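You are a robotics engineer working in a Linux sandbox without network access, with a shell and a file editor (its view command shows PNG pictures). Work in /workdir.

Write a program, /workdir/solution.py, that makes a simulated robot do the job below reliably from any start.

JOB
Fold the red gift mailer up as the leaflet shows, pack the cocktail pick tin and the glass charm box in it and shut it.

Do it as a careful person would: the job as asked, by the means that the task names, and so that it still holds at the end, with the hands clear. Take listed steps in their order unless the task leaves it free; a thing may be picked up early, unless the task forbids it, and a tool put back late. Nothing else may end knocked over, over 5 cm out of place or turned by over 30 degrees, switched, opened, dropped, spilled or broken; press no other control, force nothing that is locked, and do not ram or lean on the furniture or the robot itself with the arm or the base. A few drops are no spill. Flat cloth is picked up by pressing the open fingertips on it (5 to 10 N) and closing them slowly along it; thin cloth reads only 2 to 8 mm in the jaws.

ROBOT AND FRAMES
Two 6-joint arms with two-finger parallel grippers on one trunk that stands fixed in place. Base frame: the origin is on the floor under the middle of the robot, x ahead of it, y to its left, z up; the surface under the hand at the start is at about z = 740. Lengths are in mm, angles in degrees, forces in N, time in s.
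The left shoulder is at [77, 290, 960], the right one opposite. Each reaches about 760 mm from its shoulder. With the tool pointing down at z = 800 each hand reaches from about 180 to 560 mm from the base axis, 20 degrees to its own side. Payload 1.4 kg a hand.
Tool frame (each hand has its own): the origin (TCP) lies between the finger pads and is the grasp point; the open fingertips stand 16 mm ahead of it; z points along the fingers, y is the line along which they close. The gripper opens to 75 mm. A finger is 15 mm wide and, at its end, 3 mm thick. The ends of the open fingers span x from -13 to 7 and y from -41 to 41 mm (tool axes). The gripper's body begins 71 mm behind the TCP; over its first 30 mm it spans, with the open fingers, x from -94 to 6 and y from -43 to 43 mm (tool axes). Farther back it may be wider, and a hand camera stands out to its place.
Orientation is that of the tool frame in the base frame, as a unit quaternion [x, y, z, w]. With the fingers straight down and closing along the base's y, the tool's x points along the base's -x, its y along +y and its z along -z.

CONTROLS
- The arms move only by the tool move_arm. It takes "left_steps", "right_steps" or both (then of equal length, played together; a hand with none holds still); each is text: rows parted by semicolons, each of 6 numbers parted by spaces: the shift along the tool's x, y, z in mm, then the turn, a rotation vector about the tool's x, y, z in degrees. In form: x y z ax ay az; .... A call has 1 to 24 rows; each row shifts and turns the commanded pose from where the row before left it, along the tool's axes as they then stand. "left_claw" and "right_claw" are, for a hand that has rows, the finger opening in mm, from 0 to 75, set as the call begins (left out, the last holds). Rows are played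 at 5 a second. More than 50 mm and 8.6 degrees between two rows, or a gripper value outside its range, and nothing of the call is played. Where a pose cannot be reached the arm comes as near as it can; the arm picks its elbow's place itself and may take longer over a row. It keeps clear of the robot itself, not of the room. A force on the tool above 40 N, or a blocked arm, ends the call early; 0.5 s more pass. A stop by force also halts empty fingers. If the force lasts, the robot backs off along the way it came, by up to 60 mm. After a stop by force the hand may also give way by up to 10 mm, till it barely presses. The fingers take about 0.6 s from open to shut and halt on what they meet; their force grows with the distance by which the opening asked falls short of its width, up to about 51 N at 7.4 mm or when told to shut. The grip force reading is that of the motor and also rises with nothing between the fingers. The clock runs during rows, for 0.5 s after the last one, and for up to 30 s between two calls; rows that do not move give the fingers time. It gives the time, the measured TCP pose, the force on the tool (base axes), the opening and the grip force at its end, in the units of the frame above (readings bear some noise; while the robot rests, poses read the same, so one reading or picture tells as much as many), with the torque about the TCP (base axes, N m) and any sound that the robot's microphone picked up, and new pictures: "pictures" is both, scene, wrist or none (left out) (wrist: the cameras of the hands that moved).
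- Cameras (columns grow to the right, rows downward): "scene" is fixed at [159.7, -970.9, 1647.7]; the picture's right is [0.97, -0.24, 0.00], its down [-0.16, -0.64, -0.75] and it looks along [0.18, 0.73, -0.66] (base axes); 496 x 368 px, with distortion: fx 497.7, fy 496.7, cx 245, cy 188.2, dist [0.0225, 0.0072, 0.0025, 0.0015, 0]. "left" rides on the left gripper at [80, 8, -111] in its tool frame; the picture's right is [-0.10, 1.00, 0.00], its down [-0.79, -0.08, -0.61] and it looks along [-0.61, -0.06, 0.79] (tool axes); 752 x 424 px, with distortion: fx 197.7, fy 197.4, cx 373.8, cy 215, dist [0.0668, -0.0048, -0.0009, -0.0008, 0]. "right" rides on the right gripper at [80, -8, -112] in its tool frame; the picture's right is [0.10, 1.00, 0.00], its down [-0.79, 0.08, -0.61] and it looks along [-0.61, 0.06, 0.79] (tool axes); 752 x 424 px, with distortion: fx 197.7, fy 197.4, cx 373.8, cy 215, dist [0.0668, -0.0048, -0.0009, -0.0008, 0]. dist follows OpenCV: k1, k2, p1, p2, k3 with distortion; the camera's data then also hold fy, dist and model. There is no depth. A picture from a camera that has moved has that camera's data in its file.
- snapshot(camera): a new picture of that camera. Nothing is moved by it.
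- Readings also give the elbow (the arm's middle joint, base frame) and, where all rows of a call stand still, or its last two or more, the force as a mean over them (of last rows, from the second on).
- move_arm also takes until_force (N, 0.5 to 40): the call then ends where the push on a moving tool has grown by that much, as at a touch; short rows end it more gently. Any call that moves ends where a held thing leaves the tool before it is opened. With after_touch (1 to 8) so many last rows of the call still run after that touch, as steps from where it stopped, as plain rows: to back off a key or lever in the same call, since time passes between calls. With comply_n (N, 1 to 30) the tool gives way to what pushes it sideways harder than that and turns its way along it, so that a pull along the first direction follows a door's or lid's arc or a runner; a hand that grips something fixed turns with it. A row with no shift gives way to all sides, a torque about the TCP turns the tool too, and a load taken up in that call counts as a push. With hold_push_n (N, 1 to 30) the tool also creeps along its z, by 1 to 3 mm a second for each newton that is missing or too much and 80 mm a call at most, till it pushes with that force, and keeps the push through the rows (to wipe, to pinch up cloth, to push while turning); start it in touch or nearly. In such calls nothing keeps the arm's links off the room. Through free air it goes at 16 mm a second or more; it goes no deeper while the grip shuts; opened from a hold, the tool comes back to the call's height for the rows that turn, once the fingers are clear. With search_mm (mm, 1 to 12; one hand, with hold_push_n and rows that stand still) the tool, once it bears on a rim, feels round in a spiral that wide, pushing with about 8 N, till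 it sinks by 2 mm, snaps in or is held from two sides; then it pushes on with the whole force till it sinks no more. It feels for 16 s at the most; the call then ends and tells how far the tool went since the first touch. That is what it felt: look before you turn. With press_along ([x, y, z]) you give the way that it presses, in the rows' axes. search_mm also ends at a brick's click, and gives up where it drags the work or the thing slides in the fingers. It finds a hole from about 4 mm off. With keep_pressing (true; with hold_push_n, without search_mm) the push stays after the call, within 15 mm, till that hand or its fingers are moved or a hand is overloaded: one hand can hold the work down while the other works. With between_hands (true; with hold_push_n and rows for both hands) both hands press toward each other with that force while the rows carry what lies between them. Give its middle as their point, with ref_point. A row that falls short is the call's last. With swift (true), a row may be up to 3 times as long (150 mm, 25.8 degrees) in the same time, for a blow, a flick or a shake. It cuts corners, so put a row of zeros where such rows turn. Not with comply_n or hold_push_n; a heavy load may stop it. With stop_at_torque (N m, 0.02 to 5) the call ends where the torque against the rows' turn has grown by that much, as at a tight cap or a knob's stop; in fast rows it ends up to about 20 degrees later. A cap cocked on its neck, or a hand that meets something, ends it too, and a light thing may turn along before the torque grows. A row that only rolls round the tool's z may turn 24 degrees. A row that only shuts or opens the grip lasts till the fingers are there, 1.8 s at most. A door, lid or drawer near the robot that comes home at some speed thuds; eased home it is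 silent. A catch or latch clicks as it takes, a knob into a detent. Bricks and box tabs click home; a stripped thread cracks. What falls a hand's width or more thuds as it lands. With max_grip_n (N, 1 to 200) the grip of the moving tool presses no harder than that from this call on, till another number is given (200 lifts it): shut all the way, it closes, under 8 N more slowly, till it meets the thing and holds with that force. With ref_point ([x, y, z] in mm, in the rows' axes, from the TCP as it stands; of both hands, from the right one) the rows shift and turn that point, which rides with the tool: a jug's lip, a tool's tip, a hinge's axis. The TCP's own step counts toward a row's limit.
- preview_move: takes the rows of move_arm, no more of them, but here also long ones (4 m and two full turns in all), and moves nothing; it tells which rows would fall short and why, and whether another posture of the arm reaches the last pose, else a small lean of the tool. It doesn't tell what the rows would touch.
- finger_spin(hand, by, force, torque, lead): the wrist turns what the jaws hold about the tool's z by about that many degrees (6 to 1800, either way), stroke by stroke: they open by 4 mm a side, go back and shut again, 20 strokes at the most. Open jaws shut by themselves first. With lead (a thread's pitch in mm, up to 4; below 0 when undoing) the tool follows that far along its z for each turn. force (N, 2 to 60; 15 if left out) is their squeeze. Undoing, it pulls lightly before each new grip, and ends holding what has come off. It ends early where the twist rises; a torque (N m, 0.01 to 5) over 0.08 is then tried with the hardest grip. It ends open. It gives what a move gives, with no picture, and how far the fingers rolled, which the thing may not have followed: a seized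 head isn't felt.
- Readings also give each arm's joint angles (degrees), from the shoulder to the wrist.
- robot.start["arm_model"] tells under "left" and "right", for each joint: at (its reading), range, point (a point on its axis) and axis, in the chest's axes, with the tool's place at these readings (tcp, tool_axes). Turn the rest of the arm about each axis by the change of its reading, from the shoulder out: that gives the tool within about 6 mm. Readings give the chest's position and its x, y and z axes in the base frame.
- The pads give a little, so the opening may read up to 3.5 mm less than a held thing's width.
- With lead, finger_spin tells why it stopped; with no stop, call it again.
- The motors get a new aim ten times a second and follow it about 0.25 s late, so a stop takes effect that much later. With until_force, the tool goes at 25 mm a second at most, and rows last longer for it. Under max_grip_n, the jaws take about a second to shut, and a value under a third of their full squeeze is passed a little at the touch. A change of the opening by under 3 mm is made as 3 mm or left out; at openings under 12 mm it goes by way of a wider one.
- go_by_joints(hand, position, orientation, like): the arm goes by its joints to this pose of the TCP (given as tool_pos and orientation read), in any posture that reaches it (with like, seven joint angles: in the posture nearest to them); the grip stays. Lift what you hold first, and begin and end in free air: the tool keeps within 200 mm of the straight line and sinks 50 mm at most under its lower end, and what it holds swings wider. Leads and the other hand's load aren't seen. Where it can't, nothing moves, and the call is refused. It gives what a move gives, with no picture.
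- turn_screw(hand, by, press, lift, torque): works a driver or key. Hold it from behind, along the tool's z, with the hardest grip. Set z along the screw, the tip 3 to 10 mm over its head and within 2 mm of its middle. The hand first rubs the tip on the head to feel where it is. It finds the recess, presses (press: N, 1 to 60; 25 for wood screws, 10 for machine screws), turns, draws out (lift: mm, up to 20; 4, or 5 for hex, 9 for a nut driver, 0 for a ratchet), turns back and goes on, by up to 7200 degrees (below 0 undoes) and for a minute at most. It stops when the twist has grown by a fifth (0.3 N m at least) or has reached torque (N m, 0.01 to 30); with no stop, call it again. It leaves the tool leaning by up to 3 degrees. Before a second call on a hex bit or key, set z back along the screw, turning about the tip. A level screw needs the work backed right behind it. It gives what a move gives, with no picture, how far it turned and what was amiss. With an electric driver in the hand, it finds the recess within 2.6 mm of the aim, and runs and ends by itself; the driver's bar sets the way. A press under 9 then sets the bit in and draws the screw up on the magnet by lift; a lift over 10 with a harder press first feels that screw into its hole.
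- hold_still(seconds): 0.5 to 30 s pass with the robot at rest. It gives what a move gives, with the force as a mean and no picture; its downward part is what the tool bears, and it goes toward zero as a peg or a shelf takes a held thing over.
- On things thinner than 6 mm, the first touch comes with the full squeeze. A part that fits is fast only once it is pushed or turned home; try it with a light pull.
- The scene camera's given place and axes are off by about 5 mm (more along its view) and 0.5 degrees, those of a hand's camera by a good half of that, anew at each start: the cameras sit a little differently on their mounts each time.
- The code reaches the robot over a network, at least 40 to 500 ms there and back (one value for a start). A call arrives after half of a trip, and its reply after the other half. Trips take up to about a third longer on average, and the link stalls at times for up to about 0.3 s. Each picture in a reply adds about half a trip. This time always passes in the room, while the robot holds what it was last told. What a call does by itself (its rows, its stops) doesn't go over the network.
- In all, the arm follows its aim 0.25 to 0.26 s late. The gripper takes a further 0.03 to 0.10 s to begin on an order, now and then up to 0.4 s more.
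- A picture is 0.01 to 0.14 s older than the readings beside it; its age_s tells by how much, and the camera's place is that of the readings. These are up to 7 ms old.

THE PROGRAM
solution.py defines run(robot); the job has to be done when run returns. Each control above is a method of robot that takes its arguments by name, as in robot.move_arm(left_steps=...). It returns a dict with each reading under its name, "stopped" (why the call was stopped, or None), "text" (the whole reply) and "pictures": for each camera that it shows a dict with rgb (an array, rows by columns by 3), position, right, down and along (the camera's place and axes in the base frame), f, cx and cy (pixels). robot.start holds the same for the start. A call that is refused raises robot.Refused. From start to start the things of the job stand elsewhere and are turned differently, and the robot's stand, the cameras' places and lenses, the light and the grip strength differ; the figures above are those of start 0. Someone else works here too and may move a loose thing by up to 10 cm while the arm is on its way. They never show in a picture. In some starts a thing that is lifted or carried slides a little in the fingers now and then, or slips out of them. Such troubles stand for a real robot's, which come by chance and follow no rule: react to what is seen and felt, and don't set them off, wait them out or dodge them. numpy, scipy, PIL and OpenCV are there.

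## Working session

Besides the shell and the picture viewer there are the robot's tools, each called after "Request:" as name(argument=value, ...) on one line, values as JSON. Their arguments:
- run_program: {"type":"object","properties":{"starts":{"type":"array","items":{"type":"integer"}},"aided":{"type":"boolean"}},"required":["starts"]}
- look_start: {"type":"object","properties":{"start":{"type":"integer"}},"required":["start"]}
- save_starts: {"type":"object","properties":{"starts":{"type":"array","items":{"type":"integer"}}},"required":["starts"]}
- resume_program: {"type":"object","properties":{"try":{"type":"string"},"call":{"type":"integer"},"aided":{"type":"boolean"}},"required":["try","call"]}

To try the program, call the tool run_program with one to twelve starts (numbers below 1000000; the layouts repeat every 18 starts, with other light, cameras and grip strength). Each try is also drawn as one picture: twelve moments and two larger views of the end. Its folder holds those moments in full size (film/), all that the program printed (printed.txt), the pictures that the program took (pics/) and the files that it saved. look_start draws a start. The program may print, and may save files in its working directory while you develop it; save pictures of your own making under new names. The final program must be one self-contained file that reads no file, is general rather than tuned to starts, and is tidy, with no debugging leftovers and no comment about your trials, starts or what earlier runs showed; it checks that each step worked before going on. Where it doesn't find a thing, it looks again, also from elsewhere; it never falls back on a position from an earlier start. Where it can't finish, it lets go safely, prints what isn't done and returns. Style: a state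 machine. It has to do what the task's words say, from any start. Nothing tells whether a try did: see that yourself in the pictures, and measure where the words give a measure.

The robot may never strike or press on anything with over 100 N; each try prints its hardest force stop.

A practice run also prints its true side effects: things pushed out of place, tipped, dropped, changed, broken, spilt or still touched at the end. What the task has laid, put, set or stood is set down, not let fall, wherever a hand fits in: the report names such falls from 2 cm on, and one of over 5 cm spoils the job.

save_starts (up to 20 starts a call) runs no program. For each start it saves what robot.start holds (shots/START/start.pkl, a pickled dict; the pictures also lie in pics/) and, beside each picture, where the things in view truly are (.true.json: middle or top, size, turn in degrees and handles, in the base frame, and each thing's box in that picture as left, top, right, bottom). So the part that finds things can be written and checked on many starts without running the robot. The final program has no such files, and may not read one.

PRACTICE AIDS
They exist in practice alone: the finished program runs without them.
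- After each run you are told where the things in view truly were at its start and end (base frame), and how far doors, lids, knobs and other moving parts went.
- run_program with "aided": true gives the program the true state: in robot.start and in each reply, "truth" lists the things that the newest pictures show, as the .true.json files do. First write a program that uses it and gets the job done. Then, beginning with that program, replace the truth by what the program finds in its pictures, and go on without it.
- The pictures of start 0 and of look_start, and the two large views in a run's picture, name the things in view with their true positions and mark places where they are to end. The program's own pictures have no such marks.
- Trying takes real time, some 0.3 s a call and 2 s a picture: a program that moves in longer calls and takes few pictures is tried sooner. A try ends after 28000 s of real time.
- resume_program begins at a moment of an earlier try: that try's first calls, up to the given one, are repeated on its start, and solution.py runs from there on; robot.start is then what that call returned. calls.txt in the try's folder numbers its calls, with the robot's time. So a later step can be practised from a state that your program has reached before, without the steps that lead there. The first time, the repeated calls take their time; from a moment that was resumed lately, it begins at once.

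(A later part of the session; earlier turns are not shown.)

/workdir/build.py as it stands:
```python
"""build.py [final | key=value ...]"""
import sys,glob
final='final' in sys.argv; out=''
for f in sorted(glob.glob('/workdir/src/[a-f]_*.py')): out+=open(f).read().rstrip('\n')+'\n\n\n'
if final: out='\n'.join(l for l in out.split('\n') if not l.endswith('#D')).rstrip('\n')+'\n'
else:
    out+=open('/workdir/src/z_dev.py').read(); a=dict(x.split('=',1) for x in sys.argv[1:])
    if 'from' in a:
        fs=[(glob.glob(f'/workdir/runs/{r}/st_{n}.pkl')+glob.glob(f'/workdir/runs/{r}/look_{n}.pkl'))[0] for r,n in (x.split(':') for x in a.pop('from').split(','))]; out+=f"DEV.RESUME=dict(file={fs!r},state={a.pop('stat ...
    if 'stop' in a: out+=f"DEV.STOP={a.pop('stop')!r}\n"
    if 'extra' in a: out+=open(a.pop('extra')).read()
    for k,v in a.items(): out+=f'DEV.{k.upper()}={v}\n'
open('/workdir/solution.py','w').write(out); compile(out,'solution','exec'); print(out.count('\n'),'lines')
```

Request:
resume_program(try="099_start2019", call=339, aided=true)

```text
start 2019: the program ran to its end; ended at 1007 s after 145 calls; force stops 0; side effects: charm box was dropped, not set down; glass charm box was let fall 6 cm into its place; picture: runs/103_start2019/film.png
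truly, at the start (base frame, mm): red gift mailer middle [371.0, 92.0, 741.0], turned -125.0 degrees; cocktail pick tin middle [424.0, 456.0, 749.0], turned -92.0 degrees; red gift mailer inside top [374.0, 89.0, 743.0], turned -125.0 degrees; glass charm box middle [438.0, -262.0, 750.0], turned -17.0 degrees; red gift mailer right back ear middle [376.0, -52.0, 741.0], turned to 0.0 degrees (shut 90.0, open 0.0); red gift mailer right inner wall middle [260.0, -67.0, 741.0], turned to 0.0 degrees (shut 90.0, open 0.0); red gift mailer right wall top middle [280.0, -39.0, 741.0], turned to 0.0 degrees (shut 90.0, open 0.0); red gift mailer right outer wall middle [300.0, -11.0, 741.0], turned to -0.0 degrees (shut 90.0, open 0.0); red gift mailer right lid wing middle [454.0, -95.0, 741.0], turned to 0.0 degrees (shut 90.0, open 0.0); red gift mailer right front ear middle [234.0, 47.0, 741.0], turned to -0.0 degrees (shut 90.0, open 0.0); red gift mailer back wall middle [443.0, 41.0, 741.0], turned to -0.0 degrees (shut 90.0, open 0.0); red gift mailer lid middle [514.0, -8.0, 741.0], turned to -0.0 degrees (shut 90.0, open 0.0); red gift mailer front wall middle [299.0, 142.0, 741.0], turned to 0.0 degrees (shut 90.0, open 0.0); red gift mailer tuck flap middle [582.0, -56.0, 741.0], turned to -0.0 degrees (shut 90.0, open 0.0); red gift mailer left back ear middle [508.0, 136.0, 741.0], turned to 0.0 degrees (shut 90.0, open 0.0); red gift mailer left lid wing middle [575.0, 78.0, 741.0], turned to 0.0 degrees (shut 90.0, open 0.0)
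truly, at the end (base frame, mm): red gift mailer middle [410.0, 16.0, 741.0], turned -89.0 degrees; cocktail pick tin middle [395.0, 42.0, 752.0], turned 92.0 degrees; red gift mailer inside top [414.0, 17.0, 743.0], turned -89.0 degrees; glass charm box middle [400.0, 1.0, 771.0], turned 92.0 degrees; red gift mailer right lid wing middle [469.0, -87.0, 860.0], turned to 1.2 degrees (shut 90.0, open 0.0); red gift mailer left lid wing middle [465.0, 123.0, 860.0], turned to -1.1 degrees (shut 90.0, open 0.0); red gift mailer right wall top middle [412.0, -74.0, 805.0], turned to 81.6 degrees (shut 90.0, open 0.0); red gift mailer left wall top middle [408.0, 107.0, 805.0], turned to 80.4 degrees (shut 90.0, open 0.0); red gift mailer right outer wall middle [412.0, -77.0, 773.0], turned to 89.6 degrees (shut 90.0, open 0.0); red gift mailer left outer wall middle [408.0, 110.0, 773.0], turned to 89.6 degrees (shut 90.0, open 0.0); red gift mailer right inner wall middle [412.0, -70.0, 775.0], turned to 97.6 degrees (shut 90.0, open 0.0); red gift mailer left inner wall middle [408.0, 103.0, 775.0], turned to 98.8 degrees (shut 90.0, open 0.0); red gift mailer tuck flap middle [468.0, 18.0, 942.0], turned to -0.0 degrees (shut 90.0, open 0.0); red gift mailer lid middle [467.0, 18.0, 859.0], turned to -0.2 degrees (shut 90.0, open 0.0); red gift mailer front wall middle [354.0, 15.0, 773.0], turned to 91.0 degrees (shut 90.0, open 0.0); red gift mailer back wall middle [466.0, 18.0, 773.0], turned to 89.8 degrees (shut 90.0, open 0.0)
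truly, parts that move: red gift mailer right back ear turns from 90 (shut) to 0 (open) degrees: 0 at the start, 0 to 89.5 on the way, 89.5 at the end; red gift mailer right inner wall turns from 90 (shut) to 0 (open) degrees: 0 at the start, 0 to 97.8 on the way, 97.6 at the end; red gift mailer right wall top turns from 90 (shut) to 0 (open) degrees: 0 at the start, 0 to 81.6 on the way, 81.6 at the end; red gift mailer right outer wall turns from 90 (shut) to 0 (open) degrees: -0 at the start, -0 to 89.6 on the way, 89.6 at the end; red gift mailer right lid wing turns from 90 (shut) to 0 (open) degrees: 0 at the start, 0 to 1.3 on the way, 1.2 at the end; red gift mailer right front ear turns from 90 (shut) to 0 (open) degrees: -0 at the start, -0 to 89.5 on the way, 89.5 at the end; red gift mailer back wall turns from 90 (shut) to 0 (open) degrees: -0 at the start, -0 to 89.8 on the way, 89.8 at the end; red gift mailer lid turns from 90 (shut) to 0 (open) degrees: -0 at the start, -1.1 to -0 on the way, -0.2 at the end
pack: dev drop
pack: dev drop
pack: dev drop
pack: dev drop
Not done: dev stop (state tuck_wings; the steps after it are not done either).
```

```bash
cd /workdir && cut -c1-120 runs/103_start2019/out.txt | grep "===\|true\|>>\|stow:208\|push_off_wall:1464\|tow:1042" | awk '/tow:1042/{if(p)next;p=1} !/tow:1042/{p=0} {print}' | sed 's/fw=.*//'
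```

```text
=== 339 pack t=724 real=0 [399.2   1.3 -90.7] 
351 claw:800<stow:2081 L(-93 -11 95)e(5 -4 -3)o54 M(-10 5 y2)
  true cocktail pick tin [395. 144. 784.] 91.0 40 share 0.34
  true glass charm box [ 407. -341.  750.] 90.0 0 share 0.00
=== 355 pack t=757 real=31 [399.2   1.  -90.5] 
361 slide:1006<tow:1042 L(-32 -54 34)e(-3 2 0)o3 M(-13 10 y2)
  true cocktail pick tin [395. 151. 749.] 91.0 0 share 0.03
  true glass charm box [ 407. -341.  750.] 90.0 0 share 0.00
=== 367 pack t=780 real=67 [401.9 -65.5 -89.9] 
  true cocktail pick tin [397. 354. 749.] 92.0 0 share 0.01
  true glass charm box [ 407. -341.  750.] 90.0 0 share 0.00
=== 383 pack t=809 real=96 [402.1 -65.4 -89.9] 
388 slide:1006<tow:1042 R(26 -46 34)e(-2 7 -1)o3 M(-11 19 y0)
  true cocktail pick tin [397. 354. 749.] 92.0 0 share 0.01
  true glass charm box [ 407. -341.  750.] 90.0 0 share 0.00
=== 394 pack t=830 real=129 [411.5  -2.9 -91.3] 
404 claw:800<stow:2081 L(-87 -7 96)e(3 0 -2)o54 M(-10 4 y1)
  true cocktail pick tin [410.  95. 816.] 90.0 4 share 1.59
  true glass charm box [ 407. -341.  750.] 90.0 0 share 0.00
=== 408 pack t=858 real=157 [411.4  -2.7 -91.3] 
410 push_off_wall:1464 L(-63 5 46)e(1 0 0)o0 M(-10 4 y1)
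  true cocktail pick tin [401.  32. 752.] 90.0 0 share 1.06
  true glass charm box [ 407. -341.  750.] 90.0 0 share 0.00
=== 412 pack t=873 real=171 [411.4  -2.8 -91.3] 
=== 412 pack t=873 real=171 [411.4  -2.8 -91.3] 
423 claw:800<stow:2081 R(99 -10 98)e(-5 -1 0)o64 M(-10 4 y1)
  true cocktail pick tin [401.  32. 752.] 90.0 0 share 1.02
  true glass charm box [ 406. -156.  750.] -91.0 180 share 0.00
=== 427 pack t=902 real=201 [411.6  -3.6 -91.4] 
433 slide:1006<tow:1042 R(34 -53 36)e(4 2 0)o3 M(-6 10 y-1)
  true cocktail pick tin [407. 105. 752.] 89.0 0 share 1.05
  true glass charm box [ 406. -156.  750.] -91.0 180 share 0.00
=== 440 pack t=926 real=246 [417.6  66.7 -92.5] 
  true cocktail pick tin [407. 105. 752.] 89.0 0 share 1.07
  true glass charm box [ 407. -340.  750.] -90.0 180 share 0.00
=== 455 pack t=953 real=274 [417.6  66.9 -92.5] 
461 slide:1006<tow:1042 L(-38 -56 36)e(-5 0 0)o3 M(-17 6 y2)
  true cocktail pick tin [395.  42. 752.] 92.0 0 share 1.03
  true glass charm box [ 407. -340.  750.] -90.0 180 share 0.00
=== 467 pack t=975 real=311 [405.4   5.9 -90.2] 
477 claw:800<stow:2081 R(83 -10 97)e(-5 -1 -1)o64 M(-10 5 y1)
  true cocktail pick tin [395.  42. 752.] 92.0 0 share 0.58
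  true glass charm box [400.   1. 771.] 92.0 0 share 1.29
=== 481 pack t=1002 real=338 [405.4   5.5 -90.2] 
=== 481 pack t=1002 real=338 [405.4   5.5 -90.2] 
=== 481 tuck_wings t=1002 real=338 [405.4   5.5 -90.2] 
```

```bash
cd /workdir && python3 build.py final && grep -n "DEV\|#D\|open(\|pickle\|truth" solution.py; awk 'length>120' solution.py | head; python3 -m pyflakes solution.py 2>&1 | head; sed -n '/    def pack/,/return self.pack$/p' src/f_job.py; sed -n '/    def pack/,/def wings_tucked/p' solution.py
```

```text
1969 lines
python3.13: No module named pyflakes
    def pack(self):
        if not self.loose_items():
            return self.tuck_wings
        item, floor = self.loose_items()[0], THICK + sum(other.size[2] for other in self.packed)
        views = self.hands.views()
        for side in SIDES:
            covered = covered_by(item, side, self.mailer, views[-side])
            if len(covered) > 6:
                self.attempt(f"lay the {item.name} flat", 4)
                self.hands.push_off_wall(side, covered.mean())
                self.look()
                return self.pack
    def pack(self):
        if not self.loose_items():
            return self.tuck_wings
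        item, floor = self.loose_items()[0], THICK + sum(other.size[2] for other in self.packed)
        views = self.hands.views()
        for side in SIDES:
            covered = covered_by(item, side, self.mailer, views[-side])
            if len(covered) > 6:
                self.attempt(f"lay the {item.name} flat", 4)
                self.hands.push_off_wall(side, covered.mean())
                self.look()
                return self.pack
        if share_in_box(item, floor, self.mailer, views.values()) > 0.55:
            self.packed.append(item)
            return self.pack
        self.locate(item)
        if self.hands.grasp_of(item)[1] and self.tries[f"move the {item.name} aside"] < 4:
            self.move_aside(item)
        elif not self.make_ready(400, (28, 40, 10)):
            self.attempt(f"pack the {item.name}", 5)
            self.hands.stow(item, 12 - 4 * len(self.packed), floor)
            self.look()
        return self.pack

    def wings_tucked(self):
```

```bash
cd /workdir && cp solution.py v/final_104.py && rm -rf v/src_104 && cp -r src v/src_104
```

```text
(no output)
```

Request:
run_program(starts=[3000,3001,3002,3003,3004,3005,3006,3007,3008,3009,3010,3011], aided=false)

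```text
start 3000: the program ran to its end; ended at 1119 s after 469 calls; force stops 0; side effects: none; picture: runs/104_start3000/film.png
truly, at the start (base frame, mm): red gift mailer middle [269.0, -42.0, 741.0], turned -63.0 degrees; cocktail pick tin middle [361.0, 263.0, 749.0], turned 87.0 degrees; red gift mailer inside top [273.0, -40.0, 743.0], turned -63.0 degrees; glass charm box middle [351.0, -399.0, 750.0], turned 68.0 degrees; red gift mailer left back ear middle [294.0, 100.0, 741.0], turned to 0.0 degrees (shut 90.0, open 0.0); red gift mailer left outer wall middle [212.0, 69.0, 741.0], turned to -0.0 degrees (shut 90.0, open 0.0); red gift mailer left wall top middle [196.0, 100.0, 741.0], turned to 0.0 degrees (shut 90.0, open 0.0); red gift mailer back wall middle [347.0, -2.0, 741.0], turned to -0.0 degrees (shut 90.0, open 0.0); red gift mailer left inner wall middle [180.0, 131.0, 741.0], turned to 0.0 degrees (shut 90.0, open 0.0); red gift mailer left lid wing middle [376.0, 131.0, 741.0], turned to 0.0 degrees (shut 90.0, open 0.0); red gift mailer left front ear middle [139.0, 21.0, 741.0], turned to -0.0 degrees (shut 90.0, open 0.0); red gift mailer lid middle [424.0, 38.0, 741.0], turned to -0.0 degrees (shut 90.0, open 0.0); red gift mailer right inner wall middle [358.0, -215.0, 741.0], turned to 0.0 degrees (shut 90.0, open 0.0); red gift mailer right wall top middle [342.0, -184.0, 741.0], turned to 0.0 degrees (shut 90.0, open 0.0); red gift mailer front wall middle [191.0, -82.0, 741.0], turned to 0.0 degrees (shut 90.0, open 0.0); red gift mailer right outer wall middle [326.0, -153.0, 741.0], turned to -0.0 degrees (shut 90.0, open 0.0)
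truly, at the end (base frame, mm): red gift mailer right wall top middle [383.0, -104.0, 805.0], turned to 80.0 degrees (shut 90.0, open 0.0); red gift mailer right outer wall middle [383.0, -108.0, 773.0], turned to 89.6 degrees (shut 90.0, open 0.0); red gift mailer left wall top middle [383.0, 76.0, 805.0], turned to 81.4 degrees (shut 90.0, open 0.0); red gift mailer right inner wall middle [383.0, -100.0, 775.0], turned to 99.2 degrees (shut 90.0, open 0.0); red gift mailer left outer wall middle [383.0, 79.0, 773.0], turned to 89.6 degrees (shut 90.0, open 0.0); red gift mailer left inner wall middle [383.0, 72.0, 775.0], turned to 97.9 degrees (shut 90.0, open 0.0); red gift mailer lid middle [384.0, -14.0, 802.0], turned to 91.5 degrees (shut 90.0, open 0.0); red gift mailer front wall middle [326.0, -14.0, 773.0], turned to 89.3 degrees (shut 90.0, open 0.0); mailer leaflet middle [716.0, 10.0, 873.0], turned -85.0 degrees
truly, parts that move: red gift mailer left back ear turns from 90 (shut) to 0 (open) degrees: 0 at the start, -21 to 152.9 on the way, 89.5 at the end; red gift mailer left outer wall turns from 90 (shut) to 0 (open) degrees: -0 at the start, -1.7 to 90.4 on the way, 89.6 at the end; red gift mailer left wall top turns from 90 (shut) to 0 (open) degrees: 0 at the start, -0.3 to 99.4 on the way, 81.4 at the end; red gift mailer back wall turns from 90 (shut) to 0 (open) degrees: -0 at the start, -0 to 145.3 on the way, 91.2 at the end; red gift mailer left inner wall turns from 90 (shut) to 0 (open) degrees: 0 at the start, 0 to 110.4 on the way, 97.9 at the end; red gift mailer left lid wing turns from 90 (shut) to 0 (open) degrees: 0 at the start, -1.6 to 89 on the way, 89 at the end; red gift mailer left front ear turns from 90 (shut) to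 0 (open) degrees: -0 at the start, -12 to 149.2 on the way, 89.5 at the end; red gift mailer lid turns from 90 (shut) to 0 (open) degrees: -0 at the start, -4 to 91.5 on the way, 91.5 at the end
The mailer is folded, packed and shut.

start 3001: the program ran to its end; ended at 1017 s after 441 calls; force stops 0; side effects: none; picture: runs/104_start3001/film.png
truly, at the start (base frame, mm): red gift mailer middle [347.0, -16.0, 741.0], turned -71.0 degrees; cocktail pick tin middle [508.0, 275.0, 749.0], turned 148.0 degrees; red gift mailer inside top [350.0, -15.0, 743.0], turned -71.0 degrees; glass charm box middle [484.0, -308.0, 750.0], turned 47.0 degrees; red gift mailer left back ear middle [391.0, 121.0, 741.0], turned to 0.0 degrees (shut 90.0, open 0.0); red gift mailer left wall top middle [295.0, 135.0, 741.0], turned to 0.0 degrees (shut 90.0, open 0.0); red gift mailer left inner wall middle [284.0, 168.0, 741.0], turned to 0.0 degrees (shut 90.0, open 0.0); red gift mailer left outer wall middle [306.0, 102.0, 741.0], turned to -0.0 degrees (shut 90.0, open 0.0); red gift mailer left lid wing middle [478.0, 140.0, 741.0], turned to 0.0 degrees (shut 90.0, open 0.0); red gift mailer left front ear middle [227.0, 65.0, 741.0], turned to -0.0 degrees (shut 90.0, open 0.0); red gift mailer back wall middle [430.0, 12.0, 741.0], turned to -0.0 degrees (shut 90.0, open 0.0); red gift mailer lid middle [512.0, 40.0, 741.0], turned to -0.0 degrees (shut 90.0, open 0.0); red gift mailer front wall middle [263.0, -44.0, 741.0], turned to 0.0 degrees (shut 90.0, open 0.0); red gift mailer tuck flap middle [590.0, 67.0, 741.0], turned to -0.0 degrees (shut 90.0, open 0.0); red gift mailer right back ear middle [466.0, -97.0, 741.0], turned to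 0.0 degrees (shut 90.0, open 0.0); red gift mailer right lid wing middle [546.0, -59.0, 741.0], turned to 0.0 degrees (shut 90.0, open 0.0)
truly, at the end (base frame, mm): red gift mailer right wall top middle [403.0, -99.0, 805.0], turned to 79.7 degrees (shut 90.0, open 0.0); red gift mailer left wall top middle [401.0, 82.0, 805.0], turned to 80.1 degrees (shut 90.0, open 0.0); red gift mailer right outer wall middle [403.0, -102.0, 773.0], turned to 89.6 degrees (shut 90.0, open 0.0); red gift mailer right inner wall middle [402.0, -95.0, 775.0], turned to 99.5 degrees (shut 90.0, open 0.0); red gift mailer left outer wall middle [401.0, 85.0, 773.0], turned to 89.6 degrees (shut 90.0, open 0.0); red gift mailer right lid wing middle [404.0, -91.0, 779.0], turned to 89.0 degrees (shut 90.0, open 0.0); red gift mailer left inner wall middle [401.0, 78.0, 775.0], turned to 99.2 degrees (shut 90.0, open 0.0); red gift mailer lid middle [402.0, -8.0, 802.0], turned to 91.5 degrees (shut 90.0, open 0.0); red gift mailer front wall middle [345.0, -9.0, 773.0], turned to 89.3 degrees (shut 90.0, open 0.0); red gift mailer back wall middle [458.0, -8.0, 773.0], turned to 90.9 degrees (shut 90.0, open 0.0)
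truly, parts that move: red gift mailer left back ear turns from 90 (shut) to 0 (open) degrees: 0 at the start, -22.2 to 156.1 on the way, 89.5 at the end; red gift mailer left wall top turns from 90 (shut) to 0 (open) degrees: 0 at the start, -0.4 to 99.3 on the way, 80.1 at the end; red gift mailer left inner wall turns from 90 (shut) to 0 (open) degrees: 0 at the start, 0 to 105 on the way, 99.2 at the end; red gift mailer left outer wall turns from 90 (shut) to 0 (open) degrees: -0 at the start, -2.8 to 90.4 on the way, 89.6 at the end; red gift mailer left lid wing turns from 90 (shut) to 0 (open) degrees: 0 at the start, -0.5 to 89.9 on the way, 89 at the end; red gift mailer left front ear turns from 90 (shut) to 0 (open) degrees: -0 at the start, -14 to 148.4 on the way, 89.5 at the end; red gift mailer back wall turns from 90 (shut) to 0 (open) degrees: -0 at the start, -0 to 145.7 on the way, 90.9 at the end; red gift mailer lid turns from 90 (shut) to 0 (open) degrees: -0 at the start, -0 to 91.5 on the way, 91.5 at the end
The mailer is folded, packed and shut.

start 3002: the program ran to its end; ended at 945 s after 438 calls; force stops 0; side effects: none; picture: runs/104_start3002/film.png
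truly, at the start (base frame, mm): red gift mailer middle [326.0, -2.0, 741.0], turned -113.0 degrees; cocktail pick tin middle [409.0, 259.0, 749.0], turned 137.0 degrees; red gift mailer inside top [330.0, -4.0, 743.0], turned -113.0 degrees; glass charm box middle [404.0, -378.0, 750.0], turned -154.0 degrees; red gift mailer left front ear middle [291.0, 137.0, 741.0], turned to -0.0 degrees (shut 90.0, open 0.0); red gift mailer left outer wall middle [375.0, 113.0, 741.0], turned to -0.0 degrees (shut 90.0, open 0.0); red gift mailer left wall top middle [388.0, 145.0, 741.0], turned to 0.0 degrees (shut 90.0, open 0.0); red gift mailer left inner wall middle [402.0, 177.0, 741.0], turned to 0.0 degrees (shut 90.0, open 0.0); red gift mailer front wall middle [246.0, 32.0, 741.0], turned to 0.0 degrees (shut 90.0, open 0.0); red gift mailer right wall top middle [264.0, -150.0, 741.0], turned to 0.0 degrees (shut 90.0, open 0.0); red gift mailer right outer wall middle [278.0, -118.0, 741.0], turned to -0.0 degrees (shut 90.0, open 0.0); red gift mailer right inner wall middle [251.0, -181.0, 741.0], turned to 0.0 degrees (shut 90.0, open 0.0); red gift mailer right back ear middle [362.0, -142.0, 741.0], turned to 0.0 degrees (shut 90.0, open 0.0); red gift mailer left back ear middle [451.0, 70.0, 741.0], turned to 0.0 degrees (shut 90.0, open 0.0); red gift mailer right front ear middle [202.0, -75.0, 741.0], turned to -0.0 degrees (shut 90.0, open 0.0); red gift mailer back wall middle [408.0, -37.0, 741.0], turned to -0.0 degrees (shut 90.0, open 0.0)
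truly, at the end (base frame, mm): red gift mailer right wall top middle [409.0, -105.0, 805.0], turned to 79.0 degrees (shut 90.0, open 0.0); red gift mailer left wall top middle [418.0, 76.0, 805.0], turned to 83.5 degrees (shut 90.0, open 0.0); red gift mailer right outer wall middle [409.0, -108.0, 773.0], turned to 89.7 degrees (shut 90.0, open 0.0); red gift mailer right inner wall middle [410.0, -101.0, 775.0], turned to 100.2 degrees (shut 90.0, open 0.0); red gift mailer left outer wall middle [418.0, 79.0, 773.0], turned to 89.6 degrees (shut 90.0, open 0.0); red gift mailer left inner wall middle [418.0, 72.0, 774.0], turned to 95.8 degrees (shut 90.0, open 0.0); red gift mailer lid middle [414.0, -15.0, 802.0], turned to 91.5 degrees (shut 90.0, open 0.0); red gift mailer front wall middle [357.0, -12.0, 773.0], turned to 89.3 degrees (shut 90.0, open 0.0); red gift mailer back wall middle [469.0, -17.0, 773.0], turned to 90.9 degrees (shut 90.0, open 0.0); mailer leaflet middle [722.0, -22.0, 873.0], turned -79.0 degrees
truly, parts that move: red gift mailer left front ear turns from 90 (shut) to 0 (open) degrees: -0 at the start, -10 to 149.4 on the way, 89.5 at the end; red gift mailer left outer wall turns from 90 (shut) to 0 (open) degrees: -0 at the start, -0.9 to 90.4 on the way, 89.6 at the end; red gift mailer left wall top turns from 90 (shut) to 0 (open) degrees: 0 at the start, -0.4 to 99.4 on the way, 83.5 at the end; red gift mailer left inner wall turns from 90 (shut) to 0 (open) degrees: 0 at the start, 0 to 110.2 on the way, 95.8 at the end; red gift mailer front wall turns from 90 (shut) to 0 (open) degrees: 0 at the start, 0 to 139.7 on the way, 89.3 at the end; red gift mailer right wall top turns from 90 (shut) to 0 (open) degrees: 0 at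 the start, -0.4 to 98.5 on the way, 79 at the end; red gift mailer right outer wall turns from 90 (shut) to 0 (open) degrees: -0 at the start, -0 to 90.4 on the way, 89.7 at the end; red gift mailer right inner wall turns from 90 (shut) to 0 (open) degrees: 0 at the start, 0 to 104.4 on the way, 100.2 at the end
The mailer is folded, packed and shut.

start 3003: the program ran to its end; ended at 1014 s after 438 calls; force stops 0; side effects: none; picture: runs/104_start3003/film.png
truly, at the start (base frame, mm): red gift mailer middle [293.0, 103.0, 741.0], turned -89.0 degrees; cocktail pick tin middle [357.0, 416.0, 749.0], turned -106.0 degrees; red gift mailer inside top [297.0, 103.0, 743.0], turned -89.0 degrees; glass charm box middle [399.0, -287.0, 750.0], turned 176.0 degrees; red gift mailer left wall top middle [289.0, 263.0, 741.0], turned to 0.0 degrees (shut 90.0, open 0.0); red gift mailer left outer wall middle [290.0, 228.0, 741.0], turned to -0.0 degrees (shut 90.0, open 0.0); red gift mailer left inner wall middle [289.0, 297.0, 741.0], turned to 0.0 degrees (shut 90.0, open 0.0); red gift mailer left back ear middle [377.0, 220.0, 741.0], turned to 0.0 degrees (shut 90.0, open 0.0); red gift mailer left front ear middle [204.0, 216.0, 741.0], turned to -0.0 degrees (shut 90.0, open 0.0); red gift mailer back wall middle [381.0, 105.0, 741.0], turned to -0.0 degrees (shut 90.0, open 0.0); red gift mailer left lid wing middle [465.0, 212.0, 741.0], turned to 0.0 degrees (shut 90.0, open 0.0); red gift mailer front wall middle [205.0, 101.0, 741.0], turned to 0.0 degrees (shut 90.0, open 0.0); red gift mailer lid middle [467.0, 107.0, 741.0], turned to -0.0 degrees (shut 90.0, open 0.0); red gift mailer right back ear middle [382.0,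 -10.0, 741.0], turned to 0.0 degrees (shut 90.0, open 0.0); red gift mailer right outer wall middle [296.0, -22.0, 741.0], turned to -0.0 degrees (shut 90.0, open 0.0); red gift mailer right front ear middle [209.0, -14.0, 741.0], turned to -0.0 degrees (shut 90.0, open 0.0)
truly, at the end (base frame, mm): red gift mailer right wall top middle [376.0, -96.0, 805.0], turned to 79.4 degrees (shut 90.0, open 0.0); red gift mailer left wall top middle [381.0, 84.0, 805.0], turned to 79.9 degrees (shut 90.0, open 0.0); red gift mailer right outer wall middle [376.0, -100.0, 773.0], turned to 89.7 degrees (shut 90.0, open 0.0); red gift mailer left outer wall middle [381.0, 87.0, 773.0], turned to 89.6 degrees (shut 90.0, open 0.0); red gift mailer right inner wall middle [376.0, -93.0, 775.0], turned to 99.8 degrees (shut 90.0, open 0.0); red gift mailer right lid wing middle [378.0, -89.0, 779.0], turned to 89.0 degrees (shut 90.0, open 0.0); red gift mailer left inner wall middle [381.0, 80.0, 775.0], turned to 99.3 degrees (shut 90.0, open 0.0); red gift mailer lid middle [379.0, -6.0, 802.0], turned to 91.5 degrees (shut 90.0, open 0.0); red gift mailer front wall middle [322.0, -5.0, 773.0], turned to 89.3 degrees (shut 90.0, open 0.0); red gift mailer back wall middle [434.0, -8.0, 773.0], turned to 90.9 degrees (shut 90.0, open 0.0); mailer leaflet middle [690.0, 54.0, 873.0], turned -86.0 degrees
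truly, parts that move: red gift mailer left wall top turns from 90 (shut) to 0 (open) degrees: 0 at the start, -0.4 to 99.3 on the way, 79.9 at the end; red gift mailer left outer wall turns from 90 (shut) to 0 (open) degrees: -0 at the start, -0.6 to 90.4 on the way, 89.6 at the end; red gift mailer left inner wall turns from 90 (shut) to 0 (open) degrees: 0 at the start, 0 to 104.5 on the way, 99.3 at the end; red gift mailer left back ear turns from 90 (shut) to 0 (open) degrees: 0 at the start, -22.6 to 155.3 on the way, 89.5 at the end; red gift mailer left front ear turns from 90 (shut) to 0 (open) degrees: -0 at the start, -12.7 to 149 on the way, 89.5 at the end; red gift mailer back wall turns from 90 (shut) to 0 (open) degrees: -0 at the start, -0 to 145.9 on the way, 90.9 at the end; red gift mailer left lid wing turns from 90 (shut) to 0 (open) degrees: 0 at the start, -1.5 to 89 on the way, 89 at the end; red gift mailer front wall turns from 90 (shut) to 0 (open) degrees: 0 at the start, 0 to 141 on the way, 89.3 at the end
pack: stopped in row 15 (left hand): the held thing left the tool; the commanded pose is now the measured one
The mailer is folded, packed and shut.

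start 3004: the program ran to its end; ended at 942 s after 437 calls; force stops 0; side effects: none; picture: runs/104_start3004/film.png
truly, at the start (base frame, mm): red gift mailer middle [373.0, -68.0, 741.0], turned -86.0 degrees; cocktail pick tin middle [479.0, 395.0, 749.0], turned -172.0 degrees; red gift mailer inside top [377.0, -67.0, 743.0], turned -86.0 degrees; glass charm box middle [507.0, -287.0, 750.0], turned -13.0 degrees; red gift mailer left inner wall middle [359.0, 126.0, 741.0], turned to 0.0 degrees (shut 90.0, open 0.0); red gift mailer left wall top middle [362.0, 92.0, 741.0], turned to 0.0 degrees (shut 90.0, open 0.0); red gift mailer left outer wall middle [364.0, 57.0, 741.0], turned to -0.0 degrees (shut 90.0, open 0.0); red gift mailer left front ear middle [278.0, 41.0, 741.0], turned to -0.0 degrees (shut 90.0, open 0.0); red gift mailer left back ear middle [451.0, 53.0, 741.0], turned to 0.0 degrees (shut 90.0, open 0.0); red gift mailer front wall middle [285.0, -74.0, 741.0], turned to 0.0 degrees (shut 90.0, open 0.0); red gift mailer left lid wing middle [540.0, 49.0, 741.0], turned to 0.0 degrees (shut 90.0, open 0.0); red gift mailer back wall middle [461.0, -62.0, 741.0], turned to -0.0 degrees (shut 90.0, open 0.0); red gift mailer right inner wall middle [386.0, -261.0, 741.0], turned to 0.0 degrees (shut 90.0, open 0.0); red gift mailer lid middle [547.0, -56.0, 741.0], turned to -0.0 degrees (shut 90.0, open 0.0); red gift mailer right wall top middle [384.0, -227.0, 741.0], turned to 0.0 degrees (shut 90.0, open 0.0); red gift mailer right front ear middle [294.0, -188.0, 741.0], turned to -0.0 degrees (shut 90.0, open 0.0)
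truly, at the end (base frame, mm): red gift mailer right wall top middle [394.0, -97.0, 805.0], turned to 82.1 degrees (shut 90.0, open 0.0); red gift mailer left wall top middle [400.0, 83.0, 805.0], turned to 78.9 degrees (shut 90.0, open 0.0); red gift mailer right outer wall middle [393.0, -101.0, 773.0], turned to 89.6 degrees (shut 90.0, open 0.0); red gift mailer right inner wall middle [394.0, -93.0, 774.0], turned to 97.2 degrees (shut 90.0, open 0.0); red gift mailer left outer wall middle [400.0, 86.0, 773.0], turned to 89.7 degrees (shut 90.0, open 0.0); red gift mailer left inner wall middle [399.0, 79.0, 775.0], turned to 100.3 degrees (shut 90.0, open 0.0); red gift mailer lid middle [397.0, -7.0, 802.0], turned to 91.5 degrees (shut 90.0, open 0.0); red gift mailer front wall middle [340.0, -5.0, 773.0], turned to 89.3 degrees (shut 90.0, open 0.0)
truly, parts that move: red gift mailer left inner wall turns from 90 (shut) to 0 (open) degrees: 0 at the start, 0 to 110.2 on the way, 100.3 at the end; red gift mailer left wall top turns from 90 (shut) to 0 (open) degrees: 0 at the start, -0.3 to 99.5 on the way, 78.9 at the end; red gift mailer left outer wall turns from 90 (shut) to 0 (open) degrees: -0 at the start, -1.2 to 90.4 on the way, 89.7 at the end; red gift mailer left front ear turns from 90 (shut) to 0 (open) degrees: -0 at the start, -4.3 to 148.9 on the way, 89.5 at the end; red gift mailer left back ear turns from 90 (shut) to 0 (open) degrees: 0 at the start, -20 to 153.4 on the way, 89.5 at the end; red gift mailer front wall turns from 90 (shut) to 0 (open) degrees: 0 at the start, 0 to 136.9 on the way, 89.3 at the end; red gift mailer left lid wing turns from 90 (shut) to 0 (open) degrees: 0 at the start, -1.5 to 90.1 on the way, 89 at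 the end; red gift mailer back wall turns from 90 (shut) to 0 (open) degrees: -0 at the start, -0 to 145 on the way, 91.2 at the end
The mailer is folded, packed and shut.

start 3005: the program ran to its end; ended at 1073 s after 462 calls; force stops 0; side effects: none; picture: runs/104_start3005/film.png
truly, at the start (base frame, mm): red gift mailer middle [268.0, 10.0, 741.0], turned -76.0 degrees; cocktail pick tin middle [365.0, 291.0, 749.0], turned 25.0 degrees; red gift mailer inside top [272.0, 11.0, 743.0], turned -76.0 degrees; glass charm box middle [370.0, -314.0, 750.0], turned -113.0 degrees; red gift mailer right outer wall middle [298.0, -112.0, 741.0], turned to -0.0 degrees (shut 90.0, open 0.0); red gift mailer right wall top middle [306.0, -145.0, 741.0], turned to 0.0 degrees (shut 90.0, open 0.0); red gift mailer left back ear middle [325.0, 142.0, 741.0], turned to 0.0 degrees (shut 90.0, open 0.0); red gift mailer right inner wall middle [315.0, -179.0, 741.0], turned to 0.0 degrees (shut 90.0, open 0.0); red gift mailer right back ear middle [380.0, -81.0, 741.0], turned to 0.0 degrees (shut 90.0, open 0.0); red gift mailer left lid wing middle [413.0, 154.0, 741.0], turned to 0.0 degrees (shut 90.0, open 0.0); red gift mailer right front ear middle [212.0, -122.0, 741.0], turned to -0.0 degrees (shut 90.0, open 0.0); red gift mailer left wall top middle [231.0, 165.0, 741.0], turned to 0.0 degrees (shut 90.0, open 0.0); red gift mailer left outer wall middle [239.0, 131.0, 741.0], turned to -0.0 degrees (shut 90.0, open 0.0); red gift mailer left inner wall middle [222.0, 198.0, 741.0], turned to 0.0 degrees (shut 90.0, open 0.0); red gift mailer back wall middle [354.0, 31.0, 741.0], turned to -0.0 degrees (shut 90.0, open 0.0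); red gift mailer right lid wing middle [463.0, -51.0, 741.0], turned to 0.0 degrees (shut 90.0, open 0.0)
truly, at the end (base frame, mm): red gift mailer right wall top middle [406.0, -106.0, 805.0], turned to 80.6 degrees (shut 90.0, open 0.0); red gift mailer left wall top middle [402.0, 74.0, 805.0], turned to 79.8 degrees (shut 90.0, open 0.0); red gift mailer right outer wall middle [406.0, -109.0, 773.0], turned to 89.6 degrees (shut 90.0, open 0.0); red gift mailer right inner wall middle [406.0, -102.0, 775.0], turned to 98.7 degrees (shut 90.0, open 0.0); red gift mailer right lid wing middle [407.0, -98.0, 779.0], turned to 89.0 degrees (shut 90.0, open 0.0); red gift mailer left outer wall middle [401.0, 78.0, 773.0], turned to 89.6 degrees (shut 90.0, open 0.0); red gift mailer left inner wall middle [402.0, 70.0, 775.0], turned to 99.5 degrees (shut 90.0, open 0.0); red gift mailer lid middle [404.0, -16.0, 802.0], turned to 91.5 degrees (shut 90.0, open 0.0); red gift mailer front wall middle [347.0, -17.0, 773.0], turned to 89.3 degrees (shut 90.0, open 0.0); red gift mailer back wall middle [460.0, -14.0, 773.0], turned to 90.9 degrees (shut 90.0, open 0.0); mailer leaflet middle [687.0, 42.0, 873.0], turned -77.0 degrees
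truly, parts that move: red gift mailer right outer wall turns from 90 (shut) to 0 (open) degrees: -0 at the start, -3.4 to 90.4 on the way, 89.6 at the end; red gift mailer right wall top turns from 90 (shut) to 0 (open) degrees: 0 at the start, -0.7 to 94.2 on the way, 80.6 at the end; red gift mailer left back ear turns from 90 (shut) to 0 (open) degrees: 0 at the start, -10.2 to 155.1 on the way, 89.5 at the end; red gift mailer right inner wall turns from 90 (shut) to 0 (open) degrees: 0 at the start, -0.5 to 109.4 on the way, 98.7 at the end; red gift mailer right back ear turns from 90 (shut) to 0 (open) degrees: 0 at the start, -10.2 to 153.4 on the way, 89.5 at the end; red gift mailer left lid wing turns from 90 (shut) to 0 (open) degrees: 0 at the start, -0.3 to 90.8 on the way, 89 at the end; red gift mailer right front ear turns from 90 (shut) to 0 (open) degrees: -0 at the start, -19.2 to 149.3 on the way, 89.5 at the end; red gift mailer left wall top turns from 90 (shut) to 0 (open) degrees: 0 at the start, -0.4 to 99.4 on the way, 79.8 at the end
The mailer is folded, packed and shut.

start 3006: the program ran to its end; ended at 1146 s after 451 calls; force stops 0; side effects: none; picture: runs/104_start3006/film.png
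truly, at the start (base frame, mm): red gift mailer middle [328.0, -20.0, 741.0], turned -52.0 degrees; cocktail pick tin middle [361.0, 320.0, 749.0], turned -172.0 degrees; red gift mailer inside top [331.0, -18.0, 743.0], turned -52.0 degrees; glass charm box middle [355.0, -288.0, 750.0], turned -124.0 degrees; red gift mailer left back ear middle [324.0, 124.0, 741.0], turned to 0.0 degrees (shut 90.0, open 0.0); red gift mailer right front ear middle [331.0, -164.0, 741.0], turned to -0.0 degrees (shut 90.0, open 0.0); red gift mailer left outer wall middle [250.0, 78.0, 741.0], turned to -0.0 degrees (shut 90.0, open 0.0); red gift mailer front wall middle [259.0, -75.0, 741.0], turned to 0.0 degrees (shut 90.0, open 0.0); red gift mailer left wall top middle [228.0, 105.0, 741.0], turned to 0.0 degrees (shut 90.0, open 0.0); red gift mailer right outer wall middle [405.0, -118.0, 741.0], turned to -0.0 degrees (shut 90.0, open 0.0); red gift mailer back wall middle [397.0, 35.0, 741.0], turned to -0.0 degrees (shut 90.0, open 0.0); red gift mailer left lid wing middle [399.0, 171.0, 741.0], turned to 0.0 degrees (shut 90.0, open 0.0); red gift mailer left inner wall middle [207.0, 132.0, 741.0], turned to 0.0 degrees (shut 90.0, open 0.0); red gift mailer right wall top middle [427.0, -145.0, 741.0], turned to 0.0 degrees (shut 90.0, open 0.0); red gift mailer lid middle [464.0, 88.0, 741.0], turned to -0.0 degrees (shut 90.0, open 0.0); red gift mailer right inner wall middle [448.0, -172.0, 741.0], turned to 0.0 degrees (shut 90.0, open 0.0)
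truly, at the end (base frame, mm): red gift mailer right wall top middle [403.0, -99.0, 805.0], turned to 79.5 degrees (shut 90.0, open 0.0); red gift mailer left wall top middle [409.0, 81.0, 805.0], turned to 78.9 degrees (shut 90.0, open 0.0); red gift mailer right outer wall middle [402.0, -102.0, 773.0], turned to 89.7 degrees (shut 90.0, open 0.0); red gift mailer right inner wall middle [403.0, -95.0, 775.0], turned to 99.7 degrees (shut 90.0, open 0.0); red gift mailer left outer wall middle [409.0, 85.0, 773.0], turned to 89.7 degrees (shut 90.0, open 0.0); red gift mailer left inner wall middle [409.0, 78.0, 775.0], turned to 100.3 degrees (shut 90.0, open 0.0); red gift mailer lid middle [406.0, -9.0, 802.0], turned to 91.5 degrees (shut 90.0, open 0.0); red gift mailer front wall middle [349.0, -7.0, 773.0], turned to 89.3 degrees (shut 90.0, open 0.0); mailer leaflet middle [719.0, -25.0, 873.0], turned -78.0 degrees
truly, parts that move: red gift mailer left back ear turns from 90 (shut) to 0 (open) degrees: 0 at the start, -22.8 to 149 on the way, 89.5 at the end; red gift mailer right front ear turns from 90 (shut) to 0 (open) degrees: -0 at the start, -15 to 149 on the way, 89.5 at the end; red gift mailer left outer wall turns from 90 (shut) to 0 (open) degrees: -0 at the start, -0.7 to 90.4 on the way, 89.7 at the end; red gift mailer front wall turns from 90 (shut) to 0 (open) degrees: 0 at the start, 0 to 142.1 on the way, 89.3 at the end; red gift mailer left wall top turns from 90 (shut) to 0 (open) degrees: 0 at the start, -0.4 to 99.5 on the way, 78.9 at the end; red gift mailer right outer wall turns from 90 (shut) to 0 (open) degrees: -0 at the start, -0.9 to 90.4 on the way, 89.7 at the end; red gift mailer back wall turns from 90 (shut) to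 0 (open) degrees: -0 at the start, -0 to 146 on the way, 91.2 at the end; red gift mailer left lid wing turns from 90 (shut) to 0 (open) degrees: 0 at the start, -1.4 to 90.4 on the way, 89 at the end
The mailer is folded, packed and shut.

start 3007: the program ran to its end; ended at 1017 s after 467 calls; force stops 0; side effects: none; picture: runs/104_start3007/film.png
truly, at the start (base frame, mm): red gift mailer middle [310.0, 40.0, 741.0], turned -70.0 degrees; cocktail pick tin middle [410.0, 389.0, 749.0], turned 1.0 degrees; red gift mailer inside top [314.0, 41.0, 743.0], turned -70.0 degrees; glass charm box middle [392.0, -275.0, 750.0], turned -96.0 degrees; red gift mailer left back ear middle [352.0, 178.0, 741.0], turned to 0.0 degrees (shut 90.0, open 0.0); red gift mailer left lid wing middle [438.0, 199.0, 741.0], turned to 0.0 degrees (shut 90.0, open 0.0); red gift mailer left outer wall middle [267.0, 157.0, 741.0], turned to -0.0 degrees (shut 90.0, open 0.0); red gift mailer left wall top middle [255.0, 190.0, 741.0], turned to 0.0 degrees (shut 90.0, open 0.0); red gift mailer left inner wall middle [244.0, 222.0, 741.0], turned to 0.0 degrees (shut 90.0, open 0.0); red gift mailer back wall middle [393.0, 70.0, 741.0], turned to -0.0 degrees (shut 90.0, open 0.0); red gift mailer lid middle [474.0, 100.0, 741.0], turned to -0.0 degrees (shut 90.0, open 0.0); red gift mailer right front ear middle [268.0, -98.0, 741.0], turned to -0.0 degrees (shut 90.0, open 0.0); red gift mailer left front ear middle [189.0, 118.0, 741.0], turned to -0.0 degrees (shut 90.0, open 0.0); red gift mailer right outer wall middle [353.0, -77.0, 741.0], turned to -0.0 degrees (shut 90.0, open 0.0); red gift mailer front wall middle [228.0, 10.0, 741.0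], turned to 0.0 degrees (shut 90.0, open 0.0); red gift mailer right wall top middle [365.0, -110.0, 741.0], turned to 0.0 degrees (shut 90.0, open 0.0)
truly, at the end (base frame, mm): red gift mailer right wall top middle [405.0, -94.0, 805.0], turned to 81.1 degrees (shut 90.0, open 0.0); red gift mailer left wall top middle [406.0, 87.0, 805.0], turned to 79.3 degrees (shut 90.0, open 0.0); red gift mailer right outer wall middle [405.0, -97.0, 773.0], turned to 89.6 degrees (shut 90.0, open 0.0); red gift mailer right inner wall middle [405.0, -90.0, 775.0], turned to 98.2 degrees (shut 90.0, open 0.0); red gift mailer left outer wall middle [406.0, 90.0, 773.0], turned to 89.7 degrees (shut 90.0, open 0.0); red gift mailer left inner wall middle [406.0, 83.0, 775.0], turned to 100.0 degrees (shut 90.0, open 0.0); red gift mailer lid middle [406.0, -3.0, 802.0], turned to 91.5 degrees (shut 90.0, open 0.0); red gift mailer front wall middle [349.0, -3.0, 773.0], turned to 89.3 degrees (shut 90.0, open 0.0); red gift mailer back wall middle [462.0, -4.0, 773.0], turned to 90.9 degrees (shut 90.0, open 0.0); mailer leaflet middle [733.0, 78.0, 873.0], turned -111.0 degrees
truly, parts that move: red gift mailer left back ear turns from 90 (shut) to 0 (open) degrees: 0 at the start, -23.4 to 158 on the way, 89.5 at the end; red gift mailer left lid wing turns from 90 (shut) to 0 (open) degrees: 0 at the start, -1.4 to 89 on the way, 89 at the end; red gift mailer left outer wall turns from 90 (shut) to 0 (open) degrees: -0 at the start, -0.2 to 90.4 on the way, 89.7 at the end; red gift mailer left wall top turns from 90 (shut) to 0 (open) degrees: 0 at the start, -0.3 to 99.2 on the way, 79.3 at the end; red gift mailer left inner wall turns from 90 (shut) to 0 (open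) degrees: 0 at the start, 0 to 109.1 on the way, 100 at the end; red gift mailer back wall turns from 90 (shut) to 0 (open) degrees: -0 at the start, -0 to 146.2 on the way, 90.9 at the end; red gift mailer lid turns from 90 (shut) to 0 (open) degrees: -0 at the start, -3.7 to 91.5 on the way, 91.5 at the end; red gift mailer right front ear turns from 90 (shut) to 0 (open) degrees: -0 at the start, -10.9 to 148.3 on the way, 89.5 at the end
The mailer is folded, packed and shut.

start 3008: the program ran to its end; ended at 1023 s after 448 calls; force stops 0; side effects: none; picture: runs/104_start3008/film.png
truly, at the start (base frame, mm): red gift mailer middle [342.0, 15.0, 741.0], turned -93.0 degrees; cocktail pick tin middle [411.0, 360.0, 749.0], turned 155.0 degrees; red gift mailer inside top [346.0, 14.0, 743.0], turned -93.0 degrees; glass charm box middle [402.0, -323.0, 750.0], turned 70.0 degrees; red gift mailer right outer wall middle [336.0, -110.0, 741.0], turned to -0.0 degrees (shut 90.0, open 0.0); red gift mailer right wall top middle [334.0, -145.0, 741.0], turned to 0.0 degrees (shut 90.0, open 0.0); red gift mailer right front ear middle [250.0, -96.0, 741.0], turned to -0.0 degrees (shut 90.0, open 0.0); red gift mailer right inner wall middle [332.0, -179.0, 741.0], turned to 0.0 degrees (shut 90.0, open 0.0); red gift mailer right back ear middle [423.0, -105.0, 741.0], turned to 0.0 degrees (shut 90.0, open 0.0); red gift mailer front wall middle [255.0, 19.0, 741.0], turned to 0.0 degrees (shut 90.0, open 0.0); red gift mailer back wall middle [431.0, 10.0, 741.0], turned to -0.0 degrees (shut 90.0, open 0.0); red gift mailer right lid wing middle [511.0, -100.0, 741.0], turned to 0.0 degrees (shut 90.0, open 0.0); door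 lever middle [39.0, 672.0, 1021.0], turned to -0.0 degrees (shut 0.0, open 40.0); red gift mailer lid middle [517.0, 5.0, 741.0], turned to -0.0 degrees (shut 90.0, open 0.0); red gift mailer left front ear middle [262.0, 134.0, 741.0], turned to -0.0 degrees (shut 90.0, open 0.0); red gift mailer left outer wall middle [349.0, 139.0, 741.0], turned to -0.0 degrees (shut 90.0, open 0.0)
truly, at the end (base frame, mm): red gift mailer right wall top middle [385.0, -112.0, 805.0], turned to 82.4 degrees (shut 90.0, open 0.0); red gift mailer left wall top middle [397.0, 68.0, 805.0], turned to 80.2 degrees (shut 90.0, open 0.0); red gift mailer right outer wall middle [385.0, -115.0, 773.0], turned to 89.6 degrees (shut 90.0, open 0.0); red gift mailer right inner wall middle [385.0, -108.0, 774.0], turned to 96.9 degrees (shut 90.0, open 0.0); red gift mailer right lid wing middle [387.0, -104.0, 779.0], turned to 89.0 degrees (shut 90.0, open 0.0); red gift mailer left outer wall middle [397.0, 72.0, 773.0], turned to 89.6 degrees (shut 90.0, open 0.0); red gift mailer left inner wall middle [397.0, 65.0, 775.0], turned to 99.0 degrees (shut 90.0, open 0.0); red gift mailer lid middle [392.0, -22.0, 802.0], turned to 91.5 degrees (shut 90.0, open 0.0); red gift mailer front wall middle [334.0, -18.0, 773.0], turned to 89.3 degrees (shut 90.0, open 0.0); red gift mailer back wall middle [447.0, -25.0, 773.0], turned to 90.9 degrees (shut 90.0, open 0.0); mailer leaflet middle [770.0, 70.0, 873.0], turned -75.0 degrees
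truly, parts that move: red gift mailer right outer wall turns from 90 (shut) to 0 (open) degrees: -0 at the start, -0.2 to 90.4 on the way, 89.6 at the end; red gift mailer right wall top turns from 90 (shut) to 0 (open) degrees: 0 at the start, -0.6 to 98.8 on the way, 82.4 at the end; red gift mailer right front ear turns from 90 (shut) to 0 (open) degrees: -0 at the start, -12.1 to 148.5 on the way, 89.5 at the end; red gift mailer right inner wall turns from 90 (shut) to 0 (open) degrees: 0 at the start, -0.4 to 110.9 on the way, 96.9 at the end; red gift mailer right back ear turns from 90 (shut) to 0 (open) degrees: 0 at the start, -19 to 150.8 on the way, 89.5 at the end; red gift mailer front wall turns from 90 (shut) to 0 (open) degrees: 0 at the start, 0 to 140.7 on the way, 89.3 at the end; red gift mailer back wall turns from 90 (shut) to 0 (open) degrees: -0 at the start, -0 to 144.6 on the way, 90.9 at the end; red gift mailer right lid wing turns from 90 (shut) to 0 (open) degrees: 0 at the start, 0 to 89 on the way, 89 at the end
fold_ears: the fingers missed the ear
The mailer is folded, packed and shut.

start 3009: the program ran to its end; ended at 1018 s after 448 calls; force stops 0; side effects: none; picture: runs/104_start3009/film.png
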